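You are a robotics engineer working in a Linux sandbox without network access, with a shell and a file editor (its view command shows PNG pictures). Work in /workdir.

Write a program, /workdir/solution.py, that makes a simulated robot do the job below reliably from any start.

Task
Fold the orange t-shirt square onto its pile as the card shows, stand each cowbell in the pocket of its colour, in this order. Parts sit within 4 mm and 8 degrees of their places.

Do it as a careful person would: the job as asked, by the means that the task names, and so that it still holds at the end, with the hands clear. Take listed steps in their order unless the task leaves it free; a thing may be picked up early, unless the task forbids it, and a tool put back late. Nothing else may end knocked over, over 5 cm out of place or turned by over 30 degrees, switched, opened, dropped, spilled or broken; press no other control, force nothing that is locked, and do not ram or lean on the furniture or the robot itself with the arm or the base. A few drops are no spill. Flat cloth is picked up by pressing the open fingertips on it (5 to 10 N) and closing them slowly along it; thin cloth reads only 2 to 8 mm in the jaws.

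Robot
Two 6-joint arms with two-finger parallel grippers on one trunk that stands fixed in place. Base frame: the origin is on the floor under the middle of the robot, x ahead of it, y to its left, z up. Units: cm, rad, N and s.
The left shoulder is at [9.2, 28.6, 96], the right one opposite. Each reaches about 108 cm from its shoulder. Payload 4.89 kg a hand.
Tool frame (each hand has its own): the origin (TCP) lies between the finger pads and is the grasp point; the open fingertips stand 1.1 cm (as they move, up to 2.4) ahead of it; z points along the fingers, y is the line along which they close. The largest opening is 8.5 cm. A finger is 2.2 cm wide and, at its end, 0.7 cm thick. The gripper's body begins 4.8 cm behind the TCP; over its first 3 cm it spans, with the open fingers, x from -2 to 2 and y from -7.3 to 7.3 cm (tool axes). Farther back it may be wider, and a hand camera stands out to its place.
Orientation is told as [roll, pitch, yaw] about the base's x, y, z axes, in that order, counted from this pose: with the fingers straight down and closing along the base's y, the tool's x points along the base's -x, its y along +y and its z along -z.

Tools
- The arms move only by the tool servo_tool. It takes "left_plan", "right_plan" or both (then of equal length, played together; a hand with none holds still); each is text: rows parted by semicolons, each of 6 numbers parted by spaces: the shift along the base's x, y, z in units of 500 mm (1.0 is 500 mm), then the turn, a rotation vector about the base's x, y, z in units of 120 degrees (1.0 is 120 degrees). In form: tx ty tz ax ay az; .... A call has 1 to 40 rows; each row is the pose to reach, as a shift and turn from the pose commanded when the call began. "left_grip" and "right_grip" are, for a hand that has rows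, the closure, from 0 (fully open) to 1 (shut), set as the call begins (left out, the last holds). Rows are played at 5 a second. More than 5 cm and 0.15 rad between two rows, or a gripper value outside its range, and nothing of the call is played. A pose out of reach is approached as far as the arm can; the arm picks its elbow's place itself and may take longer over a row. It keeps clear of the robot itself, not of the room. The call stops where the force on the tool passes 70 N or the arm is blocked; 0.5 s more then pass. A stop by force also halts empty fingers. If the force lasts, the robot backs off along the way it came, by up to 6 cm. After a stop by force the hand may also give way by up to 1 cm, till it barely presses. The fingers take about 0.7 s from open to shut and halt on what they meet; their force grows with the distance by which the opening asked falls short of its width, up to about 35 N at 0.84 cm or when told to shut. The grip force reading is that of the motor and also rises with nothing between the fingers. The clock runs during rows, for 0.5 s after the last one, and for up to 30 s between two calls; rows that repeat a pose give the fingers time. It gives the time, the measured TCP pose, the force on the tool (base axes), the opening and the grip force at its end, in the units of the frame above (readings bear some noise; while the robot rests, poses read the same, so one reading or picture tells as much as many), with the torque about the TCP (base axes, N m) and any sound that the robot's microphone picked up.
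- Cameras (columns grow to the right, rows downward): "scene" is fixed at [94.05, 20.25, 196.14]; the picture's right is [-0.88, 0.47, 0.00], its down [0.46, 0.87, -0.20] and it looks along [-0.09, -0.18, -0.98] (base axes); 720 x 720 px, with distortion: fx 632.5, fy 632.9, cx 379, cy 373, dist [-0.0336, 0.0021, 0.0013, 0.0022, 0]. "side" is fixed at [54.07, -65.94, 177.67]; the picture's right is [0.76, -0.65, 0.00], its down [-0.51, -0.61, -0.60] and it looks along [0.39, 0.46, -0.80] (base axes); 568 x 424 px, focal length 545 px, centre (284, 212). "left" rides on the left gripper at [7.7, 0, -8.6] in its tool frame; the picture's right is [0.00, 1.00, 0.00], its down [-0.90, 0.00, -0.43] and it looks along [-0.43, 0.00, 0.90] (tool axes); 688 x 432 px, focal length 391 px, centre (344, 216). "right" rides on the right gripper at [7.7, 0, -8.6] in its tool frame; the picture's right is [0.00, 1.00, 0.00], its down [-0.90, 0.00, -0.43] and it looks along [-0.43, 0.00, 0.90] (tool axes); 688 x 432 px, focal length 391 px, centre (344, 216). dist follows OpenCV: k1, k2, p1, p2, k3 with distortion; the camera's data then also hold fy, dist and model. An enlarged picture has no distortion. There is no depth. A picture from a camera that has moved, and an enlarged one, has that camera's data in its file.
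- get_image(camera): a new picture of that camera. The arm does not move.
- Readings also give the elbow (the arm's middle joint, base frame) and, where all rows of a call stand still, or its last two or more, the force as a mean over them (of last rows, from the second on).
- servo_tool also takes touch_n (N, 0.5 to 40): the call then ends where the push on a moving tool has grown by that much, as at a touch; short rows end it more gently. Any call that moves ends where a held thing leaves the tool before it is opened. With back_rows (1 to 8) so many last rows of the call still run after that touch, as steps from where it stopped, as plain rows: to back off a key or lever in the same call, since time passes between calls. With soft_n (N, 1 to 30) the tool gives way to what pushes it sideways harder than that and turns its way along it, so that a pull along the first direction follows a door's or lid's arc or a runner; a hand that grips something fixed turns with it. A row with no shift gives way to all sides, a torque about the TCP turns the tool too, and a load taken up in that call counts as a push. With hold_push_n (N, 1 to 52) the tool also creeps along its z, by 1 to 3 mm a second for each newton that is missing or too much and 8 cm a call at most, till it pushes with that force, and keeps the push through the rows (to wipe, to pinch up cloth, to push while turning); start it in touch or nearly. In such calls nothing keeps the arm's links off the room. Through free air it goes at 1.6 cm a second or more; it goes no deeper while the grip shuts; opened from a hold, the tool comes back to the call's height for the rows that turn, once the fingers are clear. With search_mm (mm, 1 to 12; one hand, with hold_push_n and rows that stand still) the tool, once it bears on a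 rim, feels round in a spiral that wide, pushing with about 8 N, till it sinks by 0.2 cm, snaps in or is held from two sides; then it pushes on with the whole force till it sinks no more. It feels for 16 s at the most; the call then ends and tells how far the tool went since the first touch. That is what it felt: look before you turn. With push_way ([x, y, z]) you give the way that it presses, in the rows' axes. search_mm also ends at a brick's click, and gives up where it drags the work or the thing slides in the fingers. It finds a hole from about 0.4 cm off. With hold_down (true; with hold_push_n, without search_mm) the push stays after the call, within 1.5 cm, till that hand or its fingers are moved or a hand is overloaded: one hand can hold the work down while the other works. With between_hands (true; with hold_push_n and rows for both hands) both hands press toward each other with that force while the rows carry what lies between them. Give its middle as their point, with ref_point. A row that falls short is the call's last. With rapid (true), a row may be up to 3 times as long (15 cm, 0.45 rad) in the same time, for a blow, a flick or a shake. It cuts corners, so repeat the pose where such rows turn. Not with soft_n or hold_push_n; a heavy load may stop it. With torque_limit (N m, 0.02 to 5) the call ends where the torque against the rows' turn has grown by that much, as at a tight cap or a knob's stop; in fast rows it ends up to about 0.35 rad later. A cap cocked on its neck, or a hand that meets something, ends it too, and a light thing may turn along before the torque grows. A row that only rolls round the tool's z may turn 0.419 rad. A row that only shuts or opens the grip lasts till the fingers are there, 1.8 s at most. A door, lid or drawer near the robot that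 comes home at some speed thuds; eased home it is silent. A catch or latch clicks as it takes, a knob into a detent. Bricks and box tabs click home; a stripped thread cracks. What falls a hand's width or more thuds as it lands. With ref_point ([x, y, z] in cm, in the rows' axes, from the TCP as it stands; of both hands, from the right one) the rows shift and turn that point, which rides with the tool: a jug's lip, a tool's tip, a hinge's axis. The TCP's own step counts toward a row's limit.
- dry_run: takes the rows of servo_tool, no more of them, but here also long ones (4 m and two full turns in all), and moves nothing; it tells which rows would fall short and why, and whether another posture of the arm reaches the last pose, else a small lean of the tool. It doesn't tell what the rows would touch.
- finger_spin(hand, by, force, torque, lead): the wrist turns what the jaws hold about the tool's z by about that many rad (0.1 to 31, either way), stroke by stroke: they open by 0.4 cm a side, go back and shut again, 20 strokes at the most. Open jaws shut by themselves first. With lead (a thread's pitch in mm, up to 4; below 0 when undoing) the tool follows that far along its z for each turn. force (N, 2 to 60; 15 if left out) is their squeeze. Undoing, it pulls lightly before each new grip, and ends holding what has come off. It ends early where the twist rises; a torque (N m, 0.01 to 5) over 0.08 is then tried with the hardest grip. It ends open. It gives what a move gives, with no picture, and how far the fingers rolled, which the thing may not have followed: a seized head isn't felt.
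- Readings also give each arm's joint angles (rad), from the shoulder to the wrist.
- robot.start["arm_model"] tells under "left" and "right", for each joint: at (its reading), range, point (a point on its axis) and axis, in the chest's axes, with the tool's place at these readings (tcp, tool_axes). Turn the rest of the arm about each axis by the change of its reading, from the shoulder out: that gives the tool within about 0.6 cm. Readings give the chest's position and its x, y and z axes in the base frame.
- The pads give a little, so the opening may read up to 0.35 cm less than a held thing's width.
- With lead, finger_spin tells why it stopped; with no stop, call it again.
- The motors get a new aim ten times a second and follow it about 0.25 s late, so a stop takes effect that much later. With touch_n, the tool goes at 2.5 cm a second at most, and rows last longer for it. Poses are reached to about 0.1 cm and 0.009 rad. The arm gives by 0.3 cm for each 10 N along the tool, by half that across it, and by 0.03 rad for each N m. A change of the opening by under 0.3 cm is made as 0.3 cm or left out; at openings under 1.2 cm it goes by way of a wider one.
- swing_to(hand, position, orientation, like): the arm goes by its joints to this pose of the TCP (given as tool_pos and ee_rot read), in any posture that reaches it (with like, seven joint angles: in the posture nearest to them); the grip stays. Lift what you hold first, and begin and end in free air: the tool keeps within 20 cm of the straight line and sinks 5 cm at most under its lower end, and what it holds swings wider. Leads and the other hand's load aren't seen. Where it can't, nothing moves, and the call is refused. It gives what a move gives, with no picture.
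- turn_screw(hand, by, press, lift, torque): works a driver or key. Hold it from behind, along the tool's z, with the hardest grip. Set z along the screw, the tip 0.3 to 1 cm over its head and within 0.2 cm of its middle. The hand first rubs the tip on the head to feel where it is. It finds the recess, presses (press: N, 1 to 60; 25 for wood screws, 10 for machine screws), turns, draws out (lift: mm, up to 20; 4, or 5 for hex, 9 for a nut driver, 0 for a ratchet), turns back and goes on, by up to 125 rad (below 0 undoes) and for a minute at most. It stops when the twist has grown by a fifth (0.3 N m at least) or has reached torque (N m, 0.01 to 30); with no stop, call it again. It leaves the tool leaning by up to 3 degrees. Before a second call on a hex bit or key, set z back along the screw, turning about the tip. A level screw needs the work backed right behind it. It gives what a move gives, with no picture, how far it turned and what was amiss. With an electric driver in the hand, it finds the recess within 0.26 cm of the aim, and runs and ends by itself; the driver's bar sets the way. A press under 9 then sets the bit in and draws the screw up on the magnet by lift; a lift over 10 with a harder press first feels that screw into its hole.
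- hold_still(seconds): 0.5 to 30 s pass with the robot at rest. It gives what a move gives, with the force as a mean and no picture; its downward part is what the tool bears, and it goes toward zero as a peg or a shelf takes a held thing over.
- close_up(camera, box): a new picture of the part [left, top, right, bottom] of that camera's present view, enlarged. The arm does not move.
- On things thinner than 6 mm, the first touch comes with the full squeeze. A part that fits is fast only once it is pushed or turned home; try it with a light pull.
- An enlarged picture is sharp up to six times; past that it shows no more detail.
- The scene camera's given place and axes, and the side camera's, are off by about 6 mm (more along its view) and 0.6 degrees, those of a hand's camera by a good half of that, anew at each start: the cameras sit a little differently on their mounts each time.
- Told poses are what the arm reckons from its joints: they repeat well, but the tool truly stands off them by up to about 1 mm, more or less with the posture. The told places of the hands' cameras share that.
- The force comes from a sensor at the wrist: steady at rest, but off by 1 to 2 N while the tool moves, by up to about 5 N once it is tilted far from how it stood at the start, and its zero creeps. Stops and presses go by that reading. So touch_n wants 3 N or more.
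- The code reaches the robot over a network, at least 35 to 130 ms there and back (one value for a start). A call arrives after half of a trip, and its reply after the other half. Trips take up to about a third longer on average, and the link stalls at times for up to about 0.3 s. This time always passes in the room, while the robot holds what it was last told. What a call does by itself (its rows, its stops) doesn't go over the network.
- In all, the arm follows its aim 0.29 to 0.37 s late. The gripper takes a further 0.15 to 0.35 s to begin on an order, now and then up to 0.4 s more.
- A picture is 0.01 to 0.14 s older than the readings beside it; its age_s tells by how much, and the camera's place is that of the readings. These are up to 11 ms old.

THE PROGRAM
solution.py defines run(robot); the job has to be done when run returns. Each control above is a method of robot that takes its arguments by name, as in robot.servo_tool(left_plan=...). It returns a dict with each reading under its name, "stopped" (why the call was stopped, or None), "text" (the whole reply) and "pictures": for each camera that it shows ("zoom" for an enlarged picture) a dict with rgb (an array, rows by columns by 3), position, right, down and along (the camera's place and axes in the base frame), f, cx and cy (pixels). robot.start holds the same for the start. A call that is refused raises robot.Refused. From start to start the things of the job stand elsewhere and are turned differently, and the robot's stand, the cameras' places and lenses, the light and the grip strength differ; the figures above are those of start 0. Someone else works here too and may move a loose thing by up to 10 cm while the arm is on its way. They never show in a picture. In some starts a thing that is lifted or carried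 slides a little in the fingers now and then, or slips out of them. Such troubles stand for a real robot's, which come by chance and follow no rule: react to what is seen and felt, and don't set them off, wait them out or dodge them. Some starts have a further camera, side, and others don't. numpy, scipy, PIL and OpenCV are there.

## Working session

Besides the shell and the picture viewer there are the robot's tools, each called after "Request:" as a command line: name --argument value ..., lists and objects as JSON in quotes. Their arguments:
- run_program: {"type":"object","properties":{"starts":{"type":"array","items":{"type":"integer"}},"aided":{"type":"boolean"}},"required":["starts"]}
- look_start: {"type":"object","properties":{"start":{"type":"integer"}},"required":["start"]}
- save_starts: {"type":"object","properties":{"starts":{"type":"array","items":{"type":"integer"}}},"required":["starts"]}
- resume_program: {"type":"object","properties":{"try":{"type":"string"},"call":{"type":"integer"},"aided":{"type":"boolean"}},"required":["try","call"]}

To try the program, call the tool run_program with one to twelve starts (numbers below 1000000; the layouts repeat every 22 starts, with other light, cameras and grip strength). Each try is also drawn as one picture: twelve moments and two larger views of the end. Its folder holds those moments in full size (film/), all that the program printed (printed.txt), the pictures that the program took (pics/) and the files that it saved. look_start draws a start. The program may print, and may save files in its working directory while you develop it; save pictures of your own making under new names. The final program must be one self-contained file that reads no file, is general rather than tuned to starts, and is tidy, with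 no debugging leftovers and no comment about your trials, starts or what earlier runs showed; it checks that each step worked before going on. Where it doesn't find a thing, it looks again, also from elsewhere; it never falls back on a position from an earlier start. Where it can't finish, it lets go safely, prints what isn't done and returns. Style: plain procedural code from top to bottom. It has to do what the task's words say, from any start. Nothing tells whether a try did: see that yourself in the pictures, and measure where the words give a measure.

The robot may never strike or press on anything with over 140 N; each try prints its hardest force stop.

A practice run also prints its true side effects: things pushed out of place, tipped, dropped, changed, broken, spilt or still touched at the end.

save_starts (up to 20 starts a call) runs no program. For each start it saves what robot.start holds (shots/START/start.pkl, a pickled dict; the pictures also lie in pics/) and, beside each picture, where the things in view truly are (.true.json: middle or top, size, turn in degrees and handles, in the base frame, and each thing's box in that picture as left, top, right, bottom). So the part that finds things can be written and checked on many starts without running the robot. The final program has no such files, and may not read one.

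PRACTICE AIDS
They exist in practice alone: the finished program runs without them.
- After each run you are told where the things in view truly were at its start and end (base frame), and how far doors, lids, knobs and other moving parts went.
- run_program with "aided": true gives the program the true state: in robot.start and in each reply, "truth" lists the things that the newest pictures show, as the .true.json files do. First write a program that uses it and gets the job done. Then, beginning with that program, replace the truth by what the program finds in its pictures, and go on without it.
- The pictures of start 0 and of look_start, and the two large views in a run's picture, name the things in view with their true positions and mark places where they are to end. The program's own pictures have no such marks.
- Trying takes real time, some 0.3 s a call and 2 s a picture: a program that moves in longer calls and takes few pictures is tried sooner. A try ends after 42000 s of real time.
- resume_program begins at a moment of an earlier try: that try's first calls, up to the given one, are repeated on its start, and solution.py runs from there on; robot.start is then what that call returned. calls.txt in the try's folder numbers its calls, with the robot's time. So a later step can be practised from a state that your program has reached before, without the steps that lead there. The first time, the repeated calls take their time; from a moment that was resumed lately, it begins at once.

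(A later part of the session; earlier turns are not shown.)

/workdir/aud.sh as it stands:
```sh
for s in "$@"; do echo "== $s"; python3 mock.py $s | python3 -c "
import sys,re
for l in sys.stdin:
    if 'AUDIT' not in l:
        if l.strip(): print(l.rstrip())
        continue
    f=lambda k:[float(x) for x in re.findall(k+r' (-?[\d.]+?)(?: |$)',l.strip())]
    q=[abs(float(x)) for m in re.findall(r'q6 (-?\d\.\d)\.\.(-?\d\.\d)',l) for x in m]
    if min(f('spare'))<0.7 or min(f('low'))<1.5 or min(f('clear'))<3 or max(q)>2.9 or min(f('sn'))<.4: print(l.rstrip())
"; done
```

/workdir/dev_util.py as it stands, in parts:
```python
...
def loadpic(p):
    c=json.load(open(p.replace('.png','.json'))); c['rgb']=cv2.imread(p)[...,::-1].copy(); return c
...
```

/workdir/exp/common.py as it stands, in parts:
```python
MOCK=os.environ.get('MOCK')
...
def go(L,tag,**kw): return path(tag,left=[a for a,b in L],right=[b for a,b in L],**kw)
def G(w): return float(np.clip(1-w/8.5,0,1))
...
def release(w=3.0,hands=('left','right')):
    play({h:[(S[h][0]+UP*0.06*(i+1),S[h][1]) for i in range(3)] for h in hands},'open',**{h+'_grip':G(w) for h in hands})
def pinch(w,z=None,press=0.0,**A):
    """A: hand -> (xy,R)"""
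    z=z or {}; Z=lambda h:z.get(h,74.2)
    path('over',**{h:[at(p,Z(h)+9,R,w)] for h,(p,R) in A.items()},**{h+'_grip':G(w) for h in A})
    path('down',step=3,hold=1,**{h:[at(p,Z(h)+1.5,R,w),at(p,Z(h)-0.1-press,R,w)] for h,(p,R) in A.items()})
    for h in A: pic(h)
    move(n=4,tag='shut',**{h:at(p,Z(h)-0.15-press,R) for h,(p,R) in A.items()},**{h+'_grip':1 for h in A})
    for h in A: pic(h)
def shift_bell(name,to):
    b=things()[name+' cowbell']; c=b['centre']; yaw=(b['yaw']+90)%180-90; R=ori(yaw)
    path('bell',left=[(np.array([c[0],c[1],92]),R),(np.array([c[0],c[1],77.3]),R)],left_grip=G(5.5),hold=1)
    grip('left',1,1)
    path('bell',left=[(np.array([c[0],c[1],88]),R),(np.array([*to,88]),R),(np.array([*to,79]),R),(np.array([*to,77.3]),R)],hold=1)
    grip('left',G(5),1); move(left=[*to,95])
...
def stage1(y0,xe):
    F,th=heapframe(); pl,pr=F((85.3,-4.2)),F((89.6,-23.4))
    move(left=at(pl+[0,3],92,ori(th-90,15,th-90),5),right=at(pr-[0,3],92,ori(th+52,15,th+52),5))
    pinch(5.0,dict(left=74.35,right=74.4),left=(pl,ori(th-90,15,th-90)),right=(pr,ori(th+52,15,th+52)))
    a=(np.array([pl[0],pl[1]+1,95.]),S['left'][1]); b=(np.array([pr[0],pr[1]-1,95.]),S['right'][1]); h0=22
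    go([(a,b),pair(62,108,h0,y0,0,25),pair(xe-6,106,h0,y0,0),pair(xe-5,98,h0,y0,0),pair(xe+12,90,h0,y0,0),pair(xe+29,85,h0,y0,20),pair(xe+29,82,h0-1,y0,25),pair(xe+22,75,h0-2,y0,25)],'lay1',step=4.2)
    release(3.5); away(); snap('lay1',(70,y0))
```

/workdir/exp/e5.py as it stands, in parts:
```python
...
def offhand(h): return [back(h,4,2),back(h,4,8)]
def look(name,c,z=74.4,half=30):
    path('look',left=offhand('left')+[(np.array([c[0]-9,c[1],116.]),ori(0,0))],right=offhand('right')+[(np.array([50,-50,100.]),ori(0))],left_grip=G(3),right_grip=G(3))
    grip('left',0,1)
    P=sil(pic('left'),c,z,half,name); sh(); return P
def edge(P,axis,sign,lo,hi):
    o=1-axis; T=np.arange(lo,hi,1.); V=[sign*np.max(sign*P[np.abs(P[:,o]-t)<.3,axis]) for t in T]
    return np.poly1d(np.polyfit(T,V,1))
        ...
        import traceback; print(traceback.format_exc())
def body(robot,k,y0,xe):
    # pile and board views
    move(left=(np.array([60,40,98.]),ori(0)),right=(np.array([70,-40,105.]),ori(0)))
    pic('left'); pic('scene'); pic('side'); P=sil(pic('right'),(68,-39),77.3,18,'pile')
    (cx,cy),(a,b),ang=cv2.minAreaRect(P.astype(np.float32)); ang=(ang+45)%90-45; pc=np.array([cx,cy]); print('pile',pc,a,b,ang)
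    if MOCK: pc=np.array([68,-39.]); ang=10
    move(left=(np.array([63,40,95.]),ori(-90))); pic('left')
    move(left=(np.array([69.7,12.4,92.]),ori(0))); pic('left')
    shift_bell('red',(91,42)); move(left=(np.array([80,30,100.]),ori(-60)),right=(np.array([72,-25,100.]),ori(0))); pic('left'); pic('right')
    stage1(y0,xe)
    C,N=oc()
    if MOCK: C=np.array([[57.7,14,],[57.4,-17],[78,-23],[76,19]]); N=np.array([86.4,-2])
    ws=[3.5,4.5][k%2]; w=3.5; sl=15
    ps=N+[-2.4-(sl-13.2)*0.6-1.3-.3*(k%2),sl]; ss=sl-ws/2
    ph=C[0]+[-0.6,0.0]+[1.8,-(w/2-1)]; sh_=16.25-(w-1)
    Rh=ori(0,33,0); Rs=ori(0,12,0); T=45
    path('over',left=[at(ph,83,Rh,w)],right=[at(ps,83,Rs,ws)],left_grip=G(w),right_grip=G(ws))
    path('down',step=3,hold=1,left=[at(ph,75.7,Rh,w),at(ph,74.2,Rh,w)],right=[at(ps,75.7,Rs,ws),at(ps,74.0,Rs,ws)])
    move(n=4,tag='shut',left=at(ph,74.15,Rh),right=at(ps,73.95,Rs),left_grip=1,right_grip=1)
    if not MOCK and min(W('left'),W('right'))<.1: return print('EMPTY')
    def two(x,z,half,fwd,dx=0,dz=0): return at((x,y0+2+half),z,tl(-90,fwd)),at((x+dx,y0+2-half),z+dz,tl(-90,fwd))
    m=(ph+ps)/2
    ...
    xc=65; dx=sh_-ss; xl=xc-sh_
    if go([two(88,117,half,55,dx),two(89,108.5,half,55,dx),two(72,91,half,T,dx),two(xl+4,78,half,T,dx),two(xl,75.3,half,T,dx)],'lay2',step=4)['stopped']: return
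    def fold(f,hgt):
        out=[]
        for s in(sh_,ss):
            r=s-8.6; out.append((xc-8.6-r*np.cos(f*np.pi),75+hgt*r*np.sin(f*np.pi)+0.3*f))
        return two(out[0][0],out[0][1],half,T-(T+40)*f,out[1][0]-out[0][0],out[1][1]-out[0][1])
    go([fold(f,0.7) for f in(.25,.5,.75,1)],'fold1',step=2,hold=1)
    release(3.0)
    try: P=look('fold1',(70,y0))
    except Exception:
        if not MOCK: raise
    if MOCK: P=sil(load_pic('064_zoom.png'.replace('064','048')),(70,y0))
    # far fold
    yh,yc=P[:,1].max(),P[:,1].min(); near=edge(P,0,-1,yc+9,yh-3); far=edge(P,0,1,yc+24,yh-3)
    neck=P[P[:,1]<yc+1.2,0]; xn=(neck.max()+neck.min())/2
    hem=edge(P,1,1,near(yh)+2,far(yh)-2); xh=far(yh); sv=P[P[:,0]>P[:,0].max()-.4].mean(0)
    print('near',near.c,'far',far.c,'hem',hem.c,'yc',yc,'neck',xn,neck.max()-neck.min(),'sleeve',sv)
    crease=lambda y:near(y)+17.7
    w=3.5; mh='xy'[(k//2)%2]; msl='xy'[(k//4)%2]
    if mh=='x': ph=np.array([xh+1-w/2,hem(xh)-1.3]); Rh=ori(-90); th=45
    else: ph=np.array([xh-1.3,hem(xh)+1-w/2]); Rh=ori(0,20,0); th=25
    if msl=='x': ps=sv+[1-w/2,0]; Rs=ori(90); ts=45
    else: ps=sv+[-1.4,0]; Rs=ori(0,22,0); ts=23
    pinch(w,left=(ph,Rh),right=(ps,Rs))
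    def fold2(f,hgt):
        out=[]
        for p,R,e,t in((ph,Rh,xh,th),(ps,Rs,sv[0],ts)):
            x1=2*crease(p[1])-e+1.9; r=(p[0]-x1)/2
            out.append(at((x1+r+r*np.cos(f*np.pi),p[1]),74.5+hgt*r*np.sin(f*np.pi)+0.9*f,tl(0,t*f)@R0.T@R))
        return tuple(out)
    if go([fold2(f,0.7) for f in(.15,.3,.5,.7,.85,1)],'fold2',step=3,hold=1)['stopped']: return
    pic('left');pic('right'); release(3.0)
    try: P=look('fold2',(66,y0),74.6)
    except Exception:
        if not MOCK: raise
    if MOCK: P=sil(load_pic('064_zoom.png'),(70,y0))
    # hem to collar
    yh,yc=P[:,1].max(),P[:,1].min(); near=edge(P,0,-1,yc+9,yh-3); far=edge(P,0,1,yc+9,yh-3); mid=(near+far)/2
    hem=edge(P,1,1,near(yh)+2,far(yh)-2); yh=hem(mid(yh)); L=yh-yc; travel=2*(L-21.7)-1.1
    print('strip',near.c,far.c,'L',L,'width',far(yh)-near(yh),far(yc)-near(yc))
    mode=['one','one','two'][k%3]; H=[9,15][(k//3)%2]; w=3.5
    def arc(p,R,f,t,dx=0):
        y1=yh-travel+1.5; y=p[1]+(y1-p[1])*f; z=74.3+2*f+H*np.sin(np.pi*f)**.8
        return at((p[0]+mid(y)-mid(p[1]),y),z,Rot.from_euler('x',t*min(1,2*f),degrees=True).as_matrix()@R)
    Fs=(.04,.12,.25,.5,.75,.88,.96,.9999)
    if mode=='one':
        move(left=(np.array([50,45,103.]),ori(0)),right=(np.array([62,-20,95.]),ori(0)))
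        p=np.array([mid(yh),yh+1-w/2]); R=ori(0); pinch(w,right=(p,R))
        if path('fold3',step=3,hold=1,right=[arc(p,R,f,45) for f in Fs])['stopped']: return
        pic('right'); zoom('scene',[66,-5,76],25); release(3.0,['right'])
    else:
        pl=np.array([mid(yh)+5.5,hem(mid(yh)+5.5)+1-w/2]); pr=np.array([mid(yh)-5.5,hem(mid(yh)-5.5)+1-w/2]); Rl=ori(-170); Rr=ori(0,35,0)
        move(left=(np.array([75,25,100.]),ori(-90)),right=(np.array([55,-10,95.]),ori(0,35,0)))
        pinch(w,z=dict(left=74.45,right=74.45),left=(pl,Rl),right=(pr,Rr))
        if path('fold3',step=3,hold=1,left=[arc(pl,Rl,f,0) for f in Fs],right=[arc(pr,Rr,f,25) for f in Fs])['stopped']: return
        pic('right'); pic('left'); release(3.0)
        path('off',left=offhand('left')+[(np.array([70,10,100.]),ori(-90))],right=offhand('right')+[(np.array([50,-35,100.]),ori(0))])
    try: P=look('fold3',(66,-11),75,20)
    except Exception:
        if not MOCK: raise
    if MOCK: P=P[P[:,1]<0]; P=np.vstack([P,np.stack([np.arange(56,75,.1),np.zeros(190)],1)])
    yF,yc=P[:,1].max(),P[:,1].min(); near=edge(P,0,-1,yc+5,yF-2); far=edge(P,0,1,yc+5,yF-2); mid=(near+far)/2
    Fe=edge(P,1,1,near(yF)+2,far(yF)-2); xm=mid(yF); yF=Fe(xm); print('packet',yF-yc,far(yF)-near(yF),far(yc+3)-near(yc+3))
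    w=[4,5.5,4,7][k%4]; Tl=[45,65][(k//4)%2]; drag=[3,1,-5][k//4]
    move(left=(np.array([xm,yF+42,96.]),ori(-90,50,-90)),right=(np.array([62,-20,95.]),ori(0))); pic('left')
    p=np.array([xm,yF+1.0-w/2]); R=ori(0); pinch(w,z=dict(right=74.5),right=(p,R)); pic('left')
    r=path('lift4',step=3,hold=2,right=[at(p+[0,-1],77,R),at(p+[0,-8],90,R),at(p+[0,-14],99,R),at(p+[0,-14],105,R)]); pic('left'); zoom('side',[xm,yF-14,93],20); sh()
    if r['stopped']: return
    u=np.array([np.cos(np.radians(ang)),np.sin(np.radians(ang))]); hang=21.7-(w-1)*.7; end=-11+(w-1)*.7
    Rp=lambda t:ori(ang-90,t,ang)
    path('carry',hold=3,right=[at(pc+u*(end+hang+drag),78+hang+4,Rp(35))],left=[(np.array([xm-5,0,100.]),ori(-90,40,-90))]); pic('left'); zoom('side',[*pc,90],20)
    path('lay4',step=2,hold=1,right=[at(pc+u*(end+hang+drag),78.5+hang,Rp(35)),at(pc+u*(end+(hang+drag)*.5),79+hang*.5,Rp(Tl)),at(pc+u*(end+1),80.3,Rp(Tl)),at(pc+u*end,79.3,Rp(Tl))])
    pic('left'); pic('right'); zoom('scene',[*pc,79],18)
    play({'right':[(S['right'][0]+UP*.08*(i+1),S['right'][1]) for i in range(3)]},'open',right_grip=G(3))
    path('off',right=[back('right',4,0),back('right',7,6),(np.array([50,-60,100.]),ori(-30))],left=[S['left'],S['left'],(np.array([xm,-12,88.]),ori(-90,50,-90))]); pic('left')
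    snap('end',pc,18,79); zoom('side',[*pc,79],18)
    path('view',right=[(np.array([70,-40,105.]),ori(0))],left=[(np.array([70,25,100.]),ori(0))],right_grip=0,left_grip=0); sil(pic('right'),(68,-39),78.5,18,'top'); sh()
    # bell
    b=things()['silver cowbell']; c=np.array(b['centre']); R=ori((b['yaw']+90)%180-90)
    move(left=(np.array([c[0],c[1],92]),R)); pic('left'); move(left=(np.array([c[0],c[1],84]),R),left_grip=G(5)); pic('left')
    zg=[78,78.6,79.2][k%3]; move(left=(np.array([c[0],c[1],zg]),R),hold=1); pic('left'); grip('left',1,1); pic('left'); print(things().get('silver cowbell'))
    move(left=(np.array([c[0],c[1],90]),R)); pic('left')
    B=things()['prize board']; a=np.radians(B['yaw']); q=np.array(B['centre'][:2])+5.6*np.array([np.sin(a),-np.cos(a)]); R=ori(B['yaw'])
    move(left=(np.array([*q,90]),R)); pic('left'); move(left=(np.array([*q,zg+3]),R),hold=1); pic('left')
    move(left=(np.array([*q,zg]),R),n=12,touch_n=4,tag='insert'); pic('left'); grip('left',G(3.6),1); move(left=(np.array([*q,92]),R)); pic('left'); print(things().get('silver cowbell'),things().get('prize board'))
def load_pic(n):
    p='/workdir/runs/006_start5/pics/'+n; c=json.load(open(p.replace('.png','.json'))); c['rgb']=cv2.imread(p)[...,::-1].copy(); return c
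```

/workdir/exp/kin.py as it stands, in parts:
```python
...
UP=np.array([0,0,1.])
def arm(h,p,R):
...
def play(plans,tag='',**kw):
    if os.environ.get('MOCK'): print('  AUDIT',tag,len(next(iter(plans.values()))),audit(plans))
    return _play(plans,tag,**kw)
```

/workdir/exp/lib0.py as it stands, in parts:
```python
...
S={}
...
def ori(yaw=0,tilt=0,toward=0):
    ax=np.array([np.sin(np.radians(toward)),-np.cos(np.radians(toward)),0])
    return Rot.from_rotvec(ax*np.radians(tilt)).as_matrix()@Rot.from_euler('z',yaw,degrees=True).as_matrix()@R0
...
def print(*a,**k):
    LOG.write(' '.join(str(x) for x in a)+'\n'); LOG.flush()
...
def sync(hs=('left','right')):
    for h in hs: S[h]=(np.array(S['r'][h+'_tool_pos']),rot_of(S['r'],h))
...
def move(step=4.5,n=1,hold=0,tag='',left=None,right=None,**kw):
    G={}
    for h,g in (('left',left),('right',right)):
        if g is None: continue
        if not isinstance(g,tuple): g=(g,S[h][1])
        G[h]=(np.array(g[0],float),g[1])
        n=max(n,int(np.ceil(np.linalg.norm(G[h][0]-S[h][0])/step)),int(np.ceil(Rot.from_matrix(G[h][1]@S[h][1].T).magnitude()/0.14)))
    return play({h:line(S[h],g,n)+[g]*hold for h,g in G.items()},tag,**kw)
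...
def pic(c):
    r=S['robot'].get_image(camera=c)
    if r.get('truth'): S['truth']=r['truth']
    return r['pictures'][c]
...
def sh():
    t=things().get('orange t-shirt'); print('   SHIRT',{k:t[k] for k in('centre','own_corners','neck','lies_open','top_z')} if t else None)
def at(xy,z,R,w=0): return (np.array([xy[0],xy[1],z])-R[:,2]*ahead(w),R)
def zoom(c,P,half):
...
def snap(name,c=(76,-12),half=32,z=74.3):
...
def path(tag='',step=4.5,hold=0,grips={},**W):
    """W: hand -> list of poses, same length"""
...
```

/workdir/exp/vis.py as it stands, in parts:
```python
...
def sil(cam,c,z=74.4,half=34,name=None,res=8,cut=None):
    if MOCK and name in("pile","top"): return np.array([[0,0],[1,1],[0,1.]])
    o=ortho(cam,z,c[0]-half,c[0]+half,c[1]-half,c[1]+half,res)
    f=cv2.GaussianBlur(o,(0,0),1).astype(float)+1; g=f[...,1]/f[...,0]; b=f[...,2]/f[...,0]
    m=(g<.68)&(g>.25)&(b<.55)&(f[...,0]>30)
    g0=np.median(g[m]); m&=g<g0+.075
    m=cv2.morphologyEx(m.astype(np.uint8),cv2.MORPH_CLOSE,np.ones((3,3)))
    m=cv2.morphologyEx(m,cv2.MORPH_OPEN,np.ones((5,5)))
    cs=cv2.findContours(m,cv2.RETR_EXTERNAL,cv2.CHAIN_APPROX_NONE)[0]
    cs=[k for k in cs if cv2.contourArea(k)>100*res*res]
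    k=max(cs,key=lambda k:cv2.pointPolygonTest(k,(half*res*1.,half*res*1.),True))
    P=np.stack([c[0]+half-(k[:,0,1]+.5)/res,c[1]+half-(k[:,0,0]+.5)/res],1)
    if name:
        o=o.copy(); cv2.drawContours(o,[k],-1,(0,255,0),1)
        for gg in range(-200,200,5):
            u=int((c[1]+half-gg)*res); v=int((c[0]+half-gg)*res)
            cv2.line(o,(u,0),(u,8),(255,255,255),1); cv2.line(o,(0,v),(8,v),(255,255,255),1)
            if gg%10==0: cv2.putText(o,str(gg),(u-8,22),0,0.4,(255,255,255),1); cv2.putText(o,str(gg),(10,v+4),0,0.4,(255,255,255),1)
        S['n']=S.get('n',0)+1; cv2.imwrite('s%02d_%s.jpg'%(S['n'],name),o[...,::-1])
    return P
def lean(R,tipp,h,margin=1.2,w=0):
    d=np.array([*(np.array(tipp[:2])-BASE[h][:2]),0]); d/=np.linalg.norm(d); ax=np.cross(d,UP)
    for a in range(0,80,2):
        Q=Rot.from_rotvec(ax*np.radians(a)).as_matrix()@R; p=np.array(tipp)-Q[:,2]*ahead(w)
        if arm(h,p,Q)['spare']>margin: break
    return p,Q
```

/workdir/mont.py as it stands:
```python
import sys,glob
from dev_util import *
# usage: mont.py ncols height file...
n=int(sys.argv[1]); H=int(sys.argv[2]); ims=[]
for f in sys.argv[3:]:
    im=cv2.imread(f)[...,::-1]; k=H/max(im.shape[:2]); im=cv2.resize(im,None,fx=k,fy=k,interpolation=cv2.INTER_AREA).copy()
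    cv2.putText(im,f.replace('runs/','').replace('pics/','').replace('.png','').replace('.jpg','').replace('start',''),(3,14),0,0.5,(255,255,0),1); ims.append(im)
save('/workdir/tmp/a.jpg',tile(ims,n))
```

View /workdir/tmp/a.jpg

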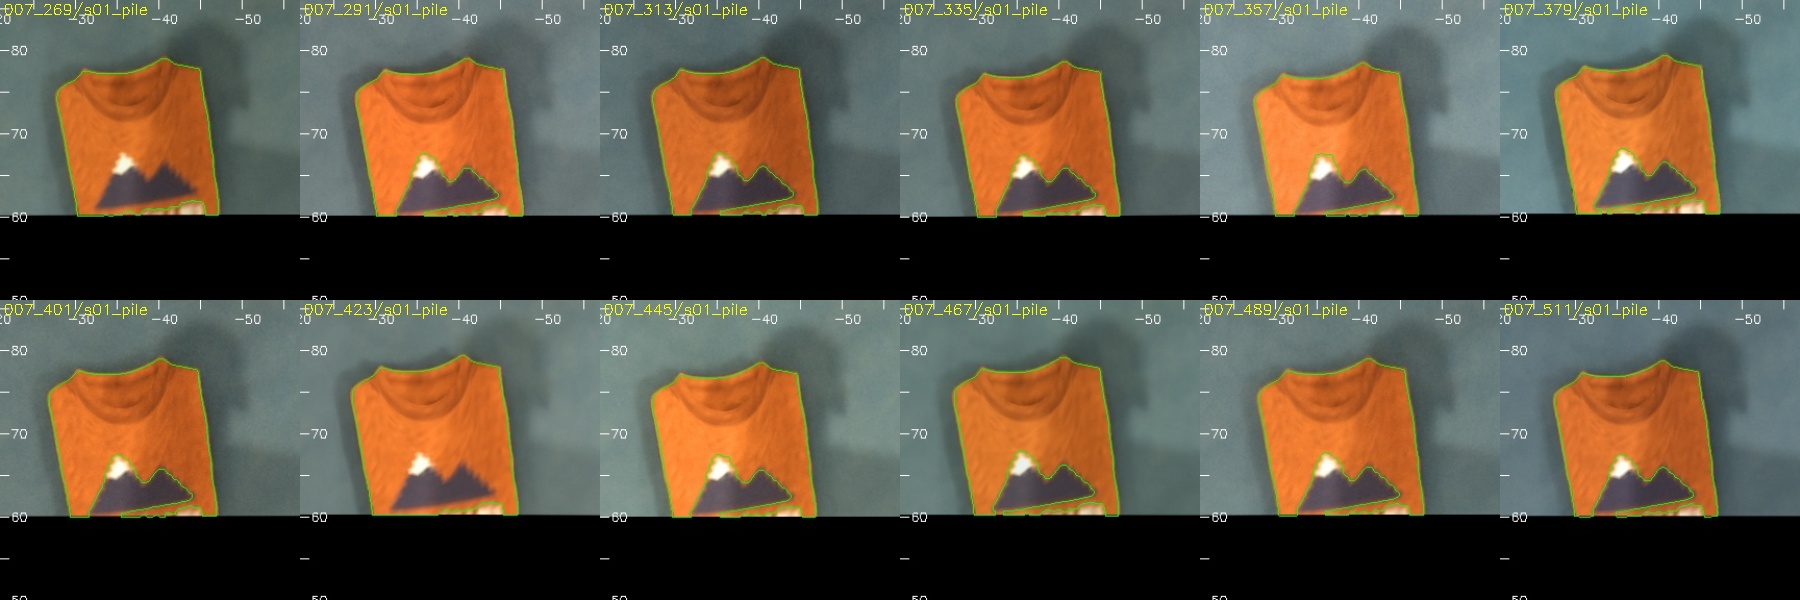

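```bash
cd /workdir
python3 - <<'E'
s=open('/workdir/exp/e5.py').read()
head=s[:s.index('def body(')]
head=head.replace("""    P=sil(pic('left'),c,z,half,name); sh(); return P""","""    P=sil(pic('left'),c,z,half,name); sh(); move(left=S['left'][0]+[0,7,0],tag='stereo'); pic('left'); return P""").replace("c[0]-9,c[1],116.]),ori(0,0))]","c[0]-8,c[1],112.]),ori(0,-5))]").replace("def look(name,c,z=74.4,half=30):\n    path('look',left=offhand('left')+[","def look(name,c,z=74.4,half=30,off=offhand):\n    path('look',left=off('left')+[").replace("right=offhand('right')+[(np.array([50,-50,100.]),ori(0))]","right=off('right')+[(np.array([52,-50,102.]),ori(0))]")
mid=s[s.index('    stage1(y0,xe)\n'):s.index('    # hem to collar')]
mid=mid.replace("ws=[3.5,4.5][k%2]","ws=4.5").replace("-1.3-.3*(k%2),sl]","-1.6,sl]").replace("mh='xy'[(k//2)%2]; msl='xy'[(k//4)%2]","mh=msl='xxy'[k%3]")
mid=mid.replace("Rh=ori(0,20,0); th=25","Rh=ori(-160,20,20); th=20").replace("Rs=ori(0,22,0); ts=23","Rs=ori(170,22,-10); ts=20")
mid=mid.replace("    pinch(w,left=(ph,Rh),right=(ps,Rs))\n","    if mh=='y': move(left=(np.array([72,25,100.]),ori(-90)),right=(np.array([70,-25,100.]),ori(90)))\n    pinch(w,left=(ph,Rh),right=(ps,Rs))\n")
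mid=mid.replace("pic('left');pic('right'); release(3.0)\n","release(3.0)\n    if mh=='y': path('off',left=offhand('left')+[(np.array([65,20,95.]),ori(-80))],right=offhand('right')+[(np.array([60,-25,95.]),ori(85))])\n")
new='''def up(h): return [(S[h][0]+UP*2,S[h][1])]
def sweep(hs,d,w=3.5,dist=3):
    release(w,hs); path('sweep',step=1.5,**{h:[(S[h][0]+np.array([d[0],d[1],0])*dist,S[h][1])] for h in hs})
def pileview(name,z):
    move(right=(np.array([64,-38,108.]),ori(0,-10)),right_grip=0,tag='pv'); P=sil(pic('right'),(68,-39),z,18,name); sh()
    move(right=S['right'][0]+[0,-6,0],tag='stereo'); pic('right'); return P
def rect(P):
    (cx,cy),(a,b),ang=cv2.minAreaRect(P.astype(np.float32)); q=(ang+45)%90-45
    if abs(q-ang)%180>45: a,b=b,a
    return np.array([cx,cy]),q,a,b
def body(robot,k,y0,xe):
    if k in(1,5,9):
        p=np.array([62,-38.]); R=ori(0,[0,40,40][k//4],0); move(right=at(p,88,R),right_grip=[1,1,G(6)][k//4]); w=[0,0,6][k//4]
        move(right=at(p,79,R,w)); move(right=at(p,77,R,w),n=10,touch_n=3,tag='press'); move(right=S['right'][0]-UP*.1,tag='press')
        move(right=S['right'][0]+[0,-3.5,0],n=8,tag='dragpile'); move(right=S['right'][0]+UP*12); pic('scene');pic('side'); print([t for t in S['truth'] if 'folded' in t['name']])
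    P=pileview('pile',77.3); pc,ang,a,b=rect(P); print('pile',pc,a,b,ang)
    if MOCK: pc=np.array([68,-38.]); ang=9
    shift_bell('red',(91,42))
'''+mid+'''    # hem to collar
    yh,yc=P[:,1].max(),P[:,1].min(); near=edge(P,0,-1,yc+9,yh-3); far=edge(P,0,1,yc+9,yh-3); mid=(near+far)/2
    hem=edge(P,1,1,near(yh)+2,far(yh)-2); yh=hem(mid(yh)); L=yh-yc; travel=2*(L-21.7)-1.1
    print('strip',near.c,far.c,'L',L,'width',far(yh)-near(yh),far(yc)-near(yc))
    H=[10,14][k%2]; w=3.5; SW=(k//2)%2
    def arc(p,R,f,t,dx=0):
        y1=yh-travel+2.4; y=p[1]+(y1-p[1])*f; z=74.3+2*f+H*np.sin(np.pi*f)**.8
        return at((p[0]+mid(y)-mid(p[1]),y),z,Rot.from_euler('x',t*min(1,2*f),degrees=True).as_matrix()@R)
    Fs=(.04,.12,.25,.5,.75,.88,.96,.9999); d=6
    pr=np.array([mid(yh)+d,hem(mid(yh)+d)+1-w/2]); pl=np.array([mid(yh)-d,hem(mid(yh)-d)+1-w/2]); Rr=ori(175); Rl=ori(0,33,0)
    move(right=(np.array([72,-12,100.]),ori(90)),left=(np.array([56,30,97.]),ori(0,33,0)))
    pinch(w,z=dict(left=74.45,right=74.35),left=(pl,Rl),right=(pr,Rr))
    if path('fold3',step=3,hold=1,left=[arc(pl,Rl,f,5) for f in Fs],right=[arc(pr,Rr,f,30) for f in Fs])['stopped']: return
    if SW: sweep(('left','right'),(0,-1))
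    else: release(3.0)
    path('off',left=offhand('left')+[(np.array([55,-5,100.]),ori(0))],right=offhand('right')+[(np.array([66,-40,100.]),ori(90))])
    try: P=look('fold3',(66,-11),75,20,up)
    except Exception:
        if not MOCK: raise
    if MOCK: P=P[P[:,1]<0]; P=np.vstack([P,np.stack([np.arange(56,75,.1),np.zeros(190)],1)])
    yF,yc=P[:,1].max(),P[:,1].min(); near=edge(P,0,-1,yc+5,yF-2); far=edge(P,0,1,yc+5,yF-2); mid=(near+far)/2
    Fe=edge(P,1,1,near(yF)+2,far(yF)-2); xm=mid(yF); yF=Fe(xm); print('packet',yF-yc,far(yF)-near(yF),far(yc+3)-near(yc+3))
    # turn over
    w=[5,6.5][(k//3)%2]; d=6.5; e=lambda x:P[np.abs(P[:,0]-x)<1.1,1].min()
    xm=mid(yc); ye=min(e(xm+d),e(xm-d),yc+1.2); pr=np.array([xm+d,ye-.6+w/2]); pl=np.array([xm-d,ye-.6+w/2])
    move(right=(np.array([72,-35,98.]),ori(90)),left=(np.array([56,-10,97.]),ori(0,33,0)))
    pinch(w,z=dict(left=74.7,right=74.5),left=(pl,Rl),right=(pr,Rr))
    hang=yF-(ye-.6+w); m=(pl+pr)/2; print('hang',hang)
    def hold(c,z,a,f=0,tz=0):
        u=np.array([np.cos(np.radians(a)),np.sin(np.radians(a))]); Q=Rot.from_euler('z',a,degrees=True).as_matrix(); ax=np.array([*u,0])
        Tq=Rot.from_rotvec(ax*np.radians(tz)).as_matrix()
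        return at(c-d*u,z,Tq@Q@ori(0,33-13*f,0)),at(c+d*u,z,Tq@Q@ori(175,-20*f,0))
    u=np.array([np.cos(np.radians(ang)),np.sin(np.radians(ang))]); v=np.array([-u[1],u[0]])
    direct=k in(0,7); D=0 if direct else [26,36][k%2]; zt=78.2 if direct else 74
    c=pc+v*D; c[0]=max(c[0],67.5); Fp=c-u*10.9
    r=go([hold(m+[0,.5],77,0),hold(m+[0,hang*.5],75+hang*.75,0),hold(m+[0,hang*.9],77+hang,0),hold(m+[0,hang*.9],83+hang,0,.3)],'lift4',step=3.5)
    if r['stopped']: return
    sh(); zoom('side',[*m,90],20); a=ang-90; tz=-12 if direct else 0
    go([hold((m+[0,hang*.9]+Fp)/2,83+hang,a/2,.7),hold(Fp-u*1.5,zt+3+hang,a,1)],'turn',step=3.5,hold=2); pic('scene'); pic('side')
    r=go([hold(Fp-u*.5,zt+hang+.5,a,1),hold(Fp+u*hang*.5,zt+1+hang*.6,a,1,tz),hold(Fp+u*(hang+.5),zt+3.5,a,1,tz),hold(Fp+u*(hang+1.5),zt+1.3,a,1,tz)],'lay4',step=2,hold=1)
    pic('left'); pic('right')
    if SW or k>7: sweep(('left','right'),u,3.5,3.5)
    else: release(3.5)
    path('off',left=offhand('left')+[(np.array([62,c[1]+20,100.]),ori(-45))],right=offhand('right')+[(np.array([66,-45,100.]),ori(45))])
    if not direct:
        try: P=look('turned',c,75,20,up)
        except Exception:
            if not MOCK: raise
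        c1,a1,l1,w1=rect(P); print('turned',c1,a1,l1,w1,'want',c,ang)
        if MOCK: c1,a1,l1,w1=c,ang,22,18
        u1=np.array([np.cos(np.radians(a1)),np.sin(np.radians(a1))]); v1=np.array([-u1[1],u1[0]])
        w={1:5.5,2:7,3:5.5,4:7,5:8.4,6:4.5,8:5.5,9:7,10:8.4,11:7}[k]; Hh={1:7,2:7,3:11,4:11,5:9,6:7,8:9,9:6,10:6,11:9}[k]; along=[0,2][(k//4)%2]
        p=c1+u1*along-v1*(w1/2+.8-w/2); R=ori(a1); move(left=(np.array([52,20,100.]),ori(0)))
        pinch(w,z=dict(right=74.6),right=(p,R))
        body_=w1+.8-w; q=pc+u*along+v*(w1/2-body_); Rt=lambda t:ori(ang,t,ang+90)
        path('drag',step=2.5,hold=1,right=[at(p+v1*.5,76.5,R),at(p+v1*1.5,74+Hh*.8,Rt(15)),at(p-v*3,74+Hh,Rt(35)),at(pc+u*along+v*9,75.5+Hh,Rt(45))]); snap('mid',pc+v*9,22,78)
        path('drag',step=2,hold=1,right=[at(q+v*5,78+Hh*.5,Rt(45)),at(q+v*1,80.5,Rt(45)),at(q,79.6,Rt(45))]); pic('right'); snap('held',pc,18,79)
        play({'right':[(S['right'][0]+UP*.1*(i+1),S['right'][1]) for i in range(3)]},'open',right_grip=G(3.5))
        path('off',step=2.5,right=[(S['right'][0]-np.array([*v,0])*(w-1),S['right'][1]),(S['right'][0]-np.array([*v,0])*w+UP*10,S['right'][1])])
    move(left=(np.array([pc[0],pc[1]+42,90.]),ori(-90,50,-90)),right=(np.array([60,-45,105.]),ori(0)),left_grip=0); pic('left')
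    print('top',rect(pileview('top',78.5))); print([t for t in S['truth'] if 'folded' in t['name']])
    # pat
    R=ori(ang); wp=8.4
    for s_ in(7,0,-7.5):
        q=pc+u*s_; path('pat',step=3,right=[at(q,86,R,wp),at(q,79.3,R,wp),at(q,79.3,R,wp)],right_grip=G(wp)); move(right=at(q,86,R,wp))
    print('patted',rect(pileview('patted',78.5))); pic('left')
'''+s[s.index('def load_pic'):]
open('/workdir/exp/e6.py','w').write(head+new)
v=open('/workdir/exp/vis.py').read()
v=v.replace('name in("pile","top")','name in("pile","top","patted")').replace("""    m=(g<.68)&(g>.25)&(b<.55)&(f[...,0]>30)
    g0=np.median(g[m]); m&=g<g0+.075
""","""    m=(g<.76)&(g>.25)&(b<.62)&(f[...,0]>30)
    m[max(0,int((c[0]+half-54.9)*res)):]=False
    m=cv2.morphologyEx(m.astype(np.uint8),cv2.MORPH_OPEN,np.ones((3,3)))
    dark=(f.mean(2)<110)&(f[...,2]>f[...,1]*1.02)&(f[...,0]>f[...,1]*.93)|(f.min(2)>170); m|=dark&(cv2.dilate(m,np.ones((13,13)))>0)&(cv2.morphologyEx(m,cv2.MORPH_CLOSE,np.ones((25,25)))>0)
""")
open('/workdir/exp/vis.py','w').write(v)
l=open('/workdir/exp/lib0.py').read()
l=l.replace("""        if r['stopped']:
            sync(list(plans)); return r
""","""        if r['stopped'] or 'out of reach' in r['text']:
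            sync(list(plans)); return r
""")
open('/workdir/exp/lib0.py','w').write(l)
E
cat exp/lib0.py exp/kin.py exp/common.py exp/vis.py exp/e6.py > solution.py;  bash aud.sh 5 27 49 71 115 159 2>/dev/null; grep -A12 Traceback tmp/mock_start{5,27,49,71,115,159}/log.txt | head -30
```

```text
== 5
time 139.39999999999998
  AUDIT over 11  l: spare 45.6 q6 -0.0..0.2 sn 1.00 low 12.4 r: spare -0.2 q6 1.4..2.5 sn 1.00 low 14.3 clear 8.9
  AUDIT down 5  l: spare 45.6 q6 0.2..0.2 sn 1.00 low 3.3 r: spare 0.2 q6 2.5..2.5 sn 1.00 low 5.2 clear 8.9
  AUDIT fold3 20  l: spare 17.5 q6 0.2..0.7 sn 0.89 low 5.3 r: spare 2.6 q6 2.5..3.1 sn 0.87 low 6.1 clear 9.0
  AUDIT open 3  l: spare 17.5 q6 0.7..0.7 sn 0.89 low 5.3 r: spare 26.1 q6 3.1..3.1 sn 0.87 low 6.1 clear 9.4
  AUDIT off 16  l: spare 17.6 q6 0.6..0.7 sn 0.89 low 8.1 r: spare 24.3 q6 -3.1..3.0 sn 0.87 low 9.0 clear 10.6
  AUDIT lay4 18  l: spare -3.8 q6 -0.8..-0.6 sn 0.92 low 9.8 r: spare 12.9 q6 1.9..2.2 sn 0.96 low 9.8 clear 11.3
  AUDIT open 3  l: spare -3.8 q6 -0.8..-0.8 sn 0.92 low 9.9 r: spare 12.9 q6 1.9..1.9 sn 0.97 low 9.8 clear 11.3
  AUDIT off 11  l: spare -5.1 q6 -0.8..-0.1 sn 0.92 low 12.8 r: spare 8.9 q6 1.1..1.9 sn 0.98 low 12.8 clear 12.7
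== 27
time 169.79999999999998
  AUDIT over 11  l: spare 45.6 q6 -0.0..0.2 sn 1.00 low 12.4 r: spare -0.2 q6 1.4..2.5 sn 1.00 low 14.3 clear 8.9
  AUDIT down 5  l: spare 45.6 q6 0.2..0.2 sn 1.00 low 3.3 r: spare 0.2 q6 2.5..2.5 sn 1.00 low 5.2 clear 8.9
  AUDIT fold3 23  l: spare 17.5 q6 0.2..0.7 sn 0.89 low 4.7 r: spare 1.7 q6 2.5..3.1 sn 0.87 low 6.1 clear 9.0
  AUDIT open 3  l: spare 17.5 q6 0.7..0.7 sn 0.89 low 5.3 r: spare 26.1 q6 3.1..3.1 sn 0.87 low 6.1 clear 9.4
  AUDIT off 16  l: spare 17.6 q6 0.6..0.7 sn 0.89 low 8.1 r: spare 24.3 q6 -3.1..3.0 sn 0.87 low 9.0 clear 10.6
== 49
time 167.19999999999996
  AUDIT over 11  l: spare 45.6 q6 -0.0..0.2 sn 1.00 low 12.4 r: spare -0.2 q6 1.4..2.5 sn 1.00 low 14.3 clear 8.9
  AUDIT down 5  l: spare 45.6 q6 0.2..0.2 sn 1.00 low 3.3 r: spare 0.2 q6 2.5..2.5 sn 1.00 low 5.2 clear 8.9
  AUDIT fold3 20  l: spare 17.5 q6 0.2..0.7 sn 0.89 low 5.3 r: spare 2.6 q6 2.5..3.1 sn 0.87 low 6.1 clear 9.0
  AUDIT open 3  l: spare 17.5 q6 0.7..0.7 sn 0.89 low 5.3 r: spare 26.1 q6 3.1..3.1 sn 0.87 low 6.1 clear 9.4
  AUDIT sweep 2  l: spare 15.0 q6 0.7..0.7 sn 0.89 low 5.5 r: spare 26.3 q6 -3.1..-3.1 sn 0.87 low 6.3 clear 9.2
  AUDIT off 16  l: spare 15.0 q6 0.6..0.8 sn 0.88 low 8.1 r: spare 24.5 q6 -3.1..3.1 sn 0.87 low 9.0 clear 9.7
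== 71
time 162.39999999999998
  AUDIT over 11  l: spare 45.6 q6 -0.0..0.2 sn 1.00 low 12.4 r: spare -0.2 q6 1.4..2.5 sn 1.00 low 14.3 clear 8.9
  AUDIT down 5  l: spare 45.6 q6 0.2..0.2 sn 1.00 low 3.3 r: spare 0.2 q6 2.5..2.5 sn 1.00 low 5.2 clear 8.9
  AUDIT fold3 23  l: spare 17.5 q6 0.2..0.7 sn 0.89 low 4.7 r: spare 1.7 q6 2.5..3.1 sn 0.87 low 6.1 clear 9.0
  AUDIT open 3  l: spare 17.5 q6 0.7..0.7 sn 0.89 low 5.3 r: spare 26.1 q6 3.1..3.1 sn 0.87 low 6.1 clear 9.4
  AUDIT sweep 2  l: spare 15.0 q6 0.7..0.7 sn 0.89 low 5.5 r: spare 26.3 q6 -3.1..-3.1 sn 0.87 low 6.3 clear 9.2
  AUDIT off 16  l: spare 15.0 q6 0.6..0.8 sn 0.88 low 8.1 r: spare 24.5 q6 -3.1..3.1 sn 0.87 low 9.0 clear 9.7
== 115
time 175.99999999999991
  AUDIT over 11  l: spare 45.6 q6 -0.0..0.2 sn 1.00 low 12.4 r: spare -0.2 q6 1.4..2.5 sn 1.00 low 14.3 clear 8.9
  AUDIT down 5  l: spare 45.6 q6 0.2..0.2 sn 1.00 low 3.3 r: spare 0.2 q6 2.5..2.5 sn 1.00 low 5.2 clear 8.9
  AUDIT fold3 23  l: spare 17.5 q6 0.2..0.7 sn 0.89 low 4.7 r: spare 1.7 q6 2.5..3.1 sn 0.87 low 6.1 clear 9.0
  AUDIT open 3  l: spare 17.5 q6 0.7..0.7 sn 0.89 low 5.3 r: spare 26.1 q6 3.1..3.1 sn 0.87 low 6.1 clear 9.4
  AUDIT off 16  l: spare 17.6 q6 0.6..0.7 sn 0.89 low 8.1 r: spare 24.3 q6 -3.1..3.0 sn 0.87 low 9.0 clear 10.6
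== 159
time 142.2
  AUDIT over 11  l: spare 45.6 q6 -0.0..0.2 sn 1.00 low 12.4 r: spare -0.2 q6 1.4..2.5 sn 1.00 low 14.3 clear 8.9
  AUDIT down 5  l: spare 45.6 q6 0.2..0.2 sn 1.00 low 3.3 r: spare 0.2 q6 2.5..2.5 sn 1.00 low 5.2 clear 8.9
  AUDIT fold3 23  l: spare 17.5 q6 0.2..0.7 sn 0.89 low 4.7 r: spare 1.7 q6 2.5..3.1 sn 0.87 low 6.1 clear 9.0
  AUDIT open 3  l: spare 17.5 q6 0.7..0.7 sn 0.89 low 5.3 r: spare 26.1 q6 3.1..3.1 sn 0.87 low 6.1 clear 9.4
  AUDIT sweep 2  l: spare 15.0 q6 0.7..0.7 sn 0.89 low 5.5 r: spare 26.3 q6 -3.1..-3.1 sn 0.87 low 6.3 clear 9.2
  AUDIT off 16  l: spare 15.0 q6 0.6..0.8 sn 0.88 low 8.1 r: spare 24.5 q6 -3.1..3.1 sn 0.87 low 9.0 clear 9.7
  AUDIT lay4 18  l: spare -3.8 q6 -0.8..-0.6 sn 0.92 low 9.8 r: spare 12.9 q6 1.9..2.2 sn 0.96 low 9.8 clear 11.3
  AUDIT open 3  l: spare -3.8 q6 -0.8..-0.8 sn 0.92 low 9.9 r: spare 12.9 q6 1.9..1.9 sn 0.97 low 9.8 clear 11.3
  AUDIT sweep 3  l: spare -6.1 q6 -0.8..-0.8 sn 0.92 low 10.0 r: spare 9.5 q6 1.9..1.9 sn 0.97 low 10.0 clear 11.3
  AUDIT off 11  l: spare -7.4 q6 -0.8..-0.1 sn 0.92 low 12.8 r: spare 5.7 q6 1.1..1.9 sn 0.97 low 12.8 clear 12.7
```

```bash
cd /workdir; cat >> exp/vis.py <<'E'
_path=path
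def path(tag='',**kw):
    for h in('left','right'):
        if h in kw: kw[h]=[q if arm(h,*q)['spare']>1.2 else lean(q[1],q[0]+q[1][:,2]*2.4,h) for q in kw[h]]
    return _path(tag,**kw)
E
sed -i 's/Rr=ori(175); Rl=ori(0,33,0)/Rr=ori(160,12,-20); Rl=ori(0,36,0)/; s/Tq@Q@ori(175,-20\*f,0)/Tq@Q@ori(160+15*f,12-32*f,-20+20*f)/; s/Tq@Q@ori(0,33-13\*f,0)/Tq@Q@ori(0,36-16*f,0)/; s/tz=-12 if direct else 0/tz=0/' exp/e6.py
cat exp/lib0.py exp/kin.py exp/common.py exp/vis.py exp/e6.py > solution.py;  bash aud.sh 5 49 115 2>/dev/null; grep -A12 Traceback tmp/mock_start{5,49,115}/log.txt | head -30
python3 - <<'E'
import os,glob; os.chdir('/workdir/tmp')
G={}; exec(open('/workdir/solution.py').read(),G)
import sys; sys.path.insert(0,'/workdir'); from dev_util import *
os.system('rm -f s0*.jpg')
for s,n,c,z in((445,'090_left',(66,-11),75),(445,'090_left',(68,-39),77.3),(511,'088_left',(68,-39),77.3),(357,'005_right',(68,-39),77.3),(445,'053_left',(70,-2),74.4)):
    P=G['sil'](loadpic(f'/workdir/runs/007_start{s}/pics/{n}.png'),c,z,22,'t'); print(G['rect'](P))
E
python3 mont.py 5 350 tmp/s0*_t.jpg
```

```text
== 5
time 138.0
== 49
time 165.79999999999998
== 115
time 174.59999999999994
(array([ 66.39070129, -12.81668568]), 1.023030161857605, 19.61294174194336, 22.315637588500977)
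(array([ 67.76837921, -37.4889679 ]), 8.443191528320312, 22.219436645507812, 19.76778221130371)
(array([ 67.56124878, -36.36624908]), 8.130102157592773, 21.93798828125, 19.41008186340332)
(array([ 68.32331848, -37.36013794]), 8.972626686096191, 19.345857620239258, 18.12415313720703)
(array([72.50566101, -1.68552208]), 0.8680514693260193, 32.151607513427734, 43.72035598754883)
```

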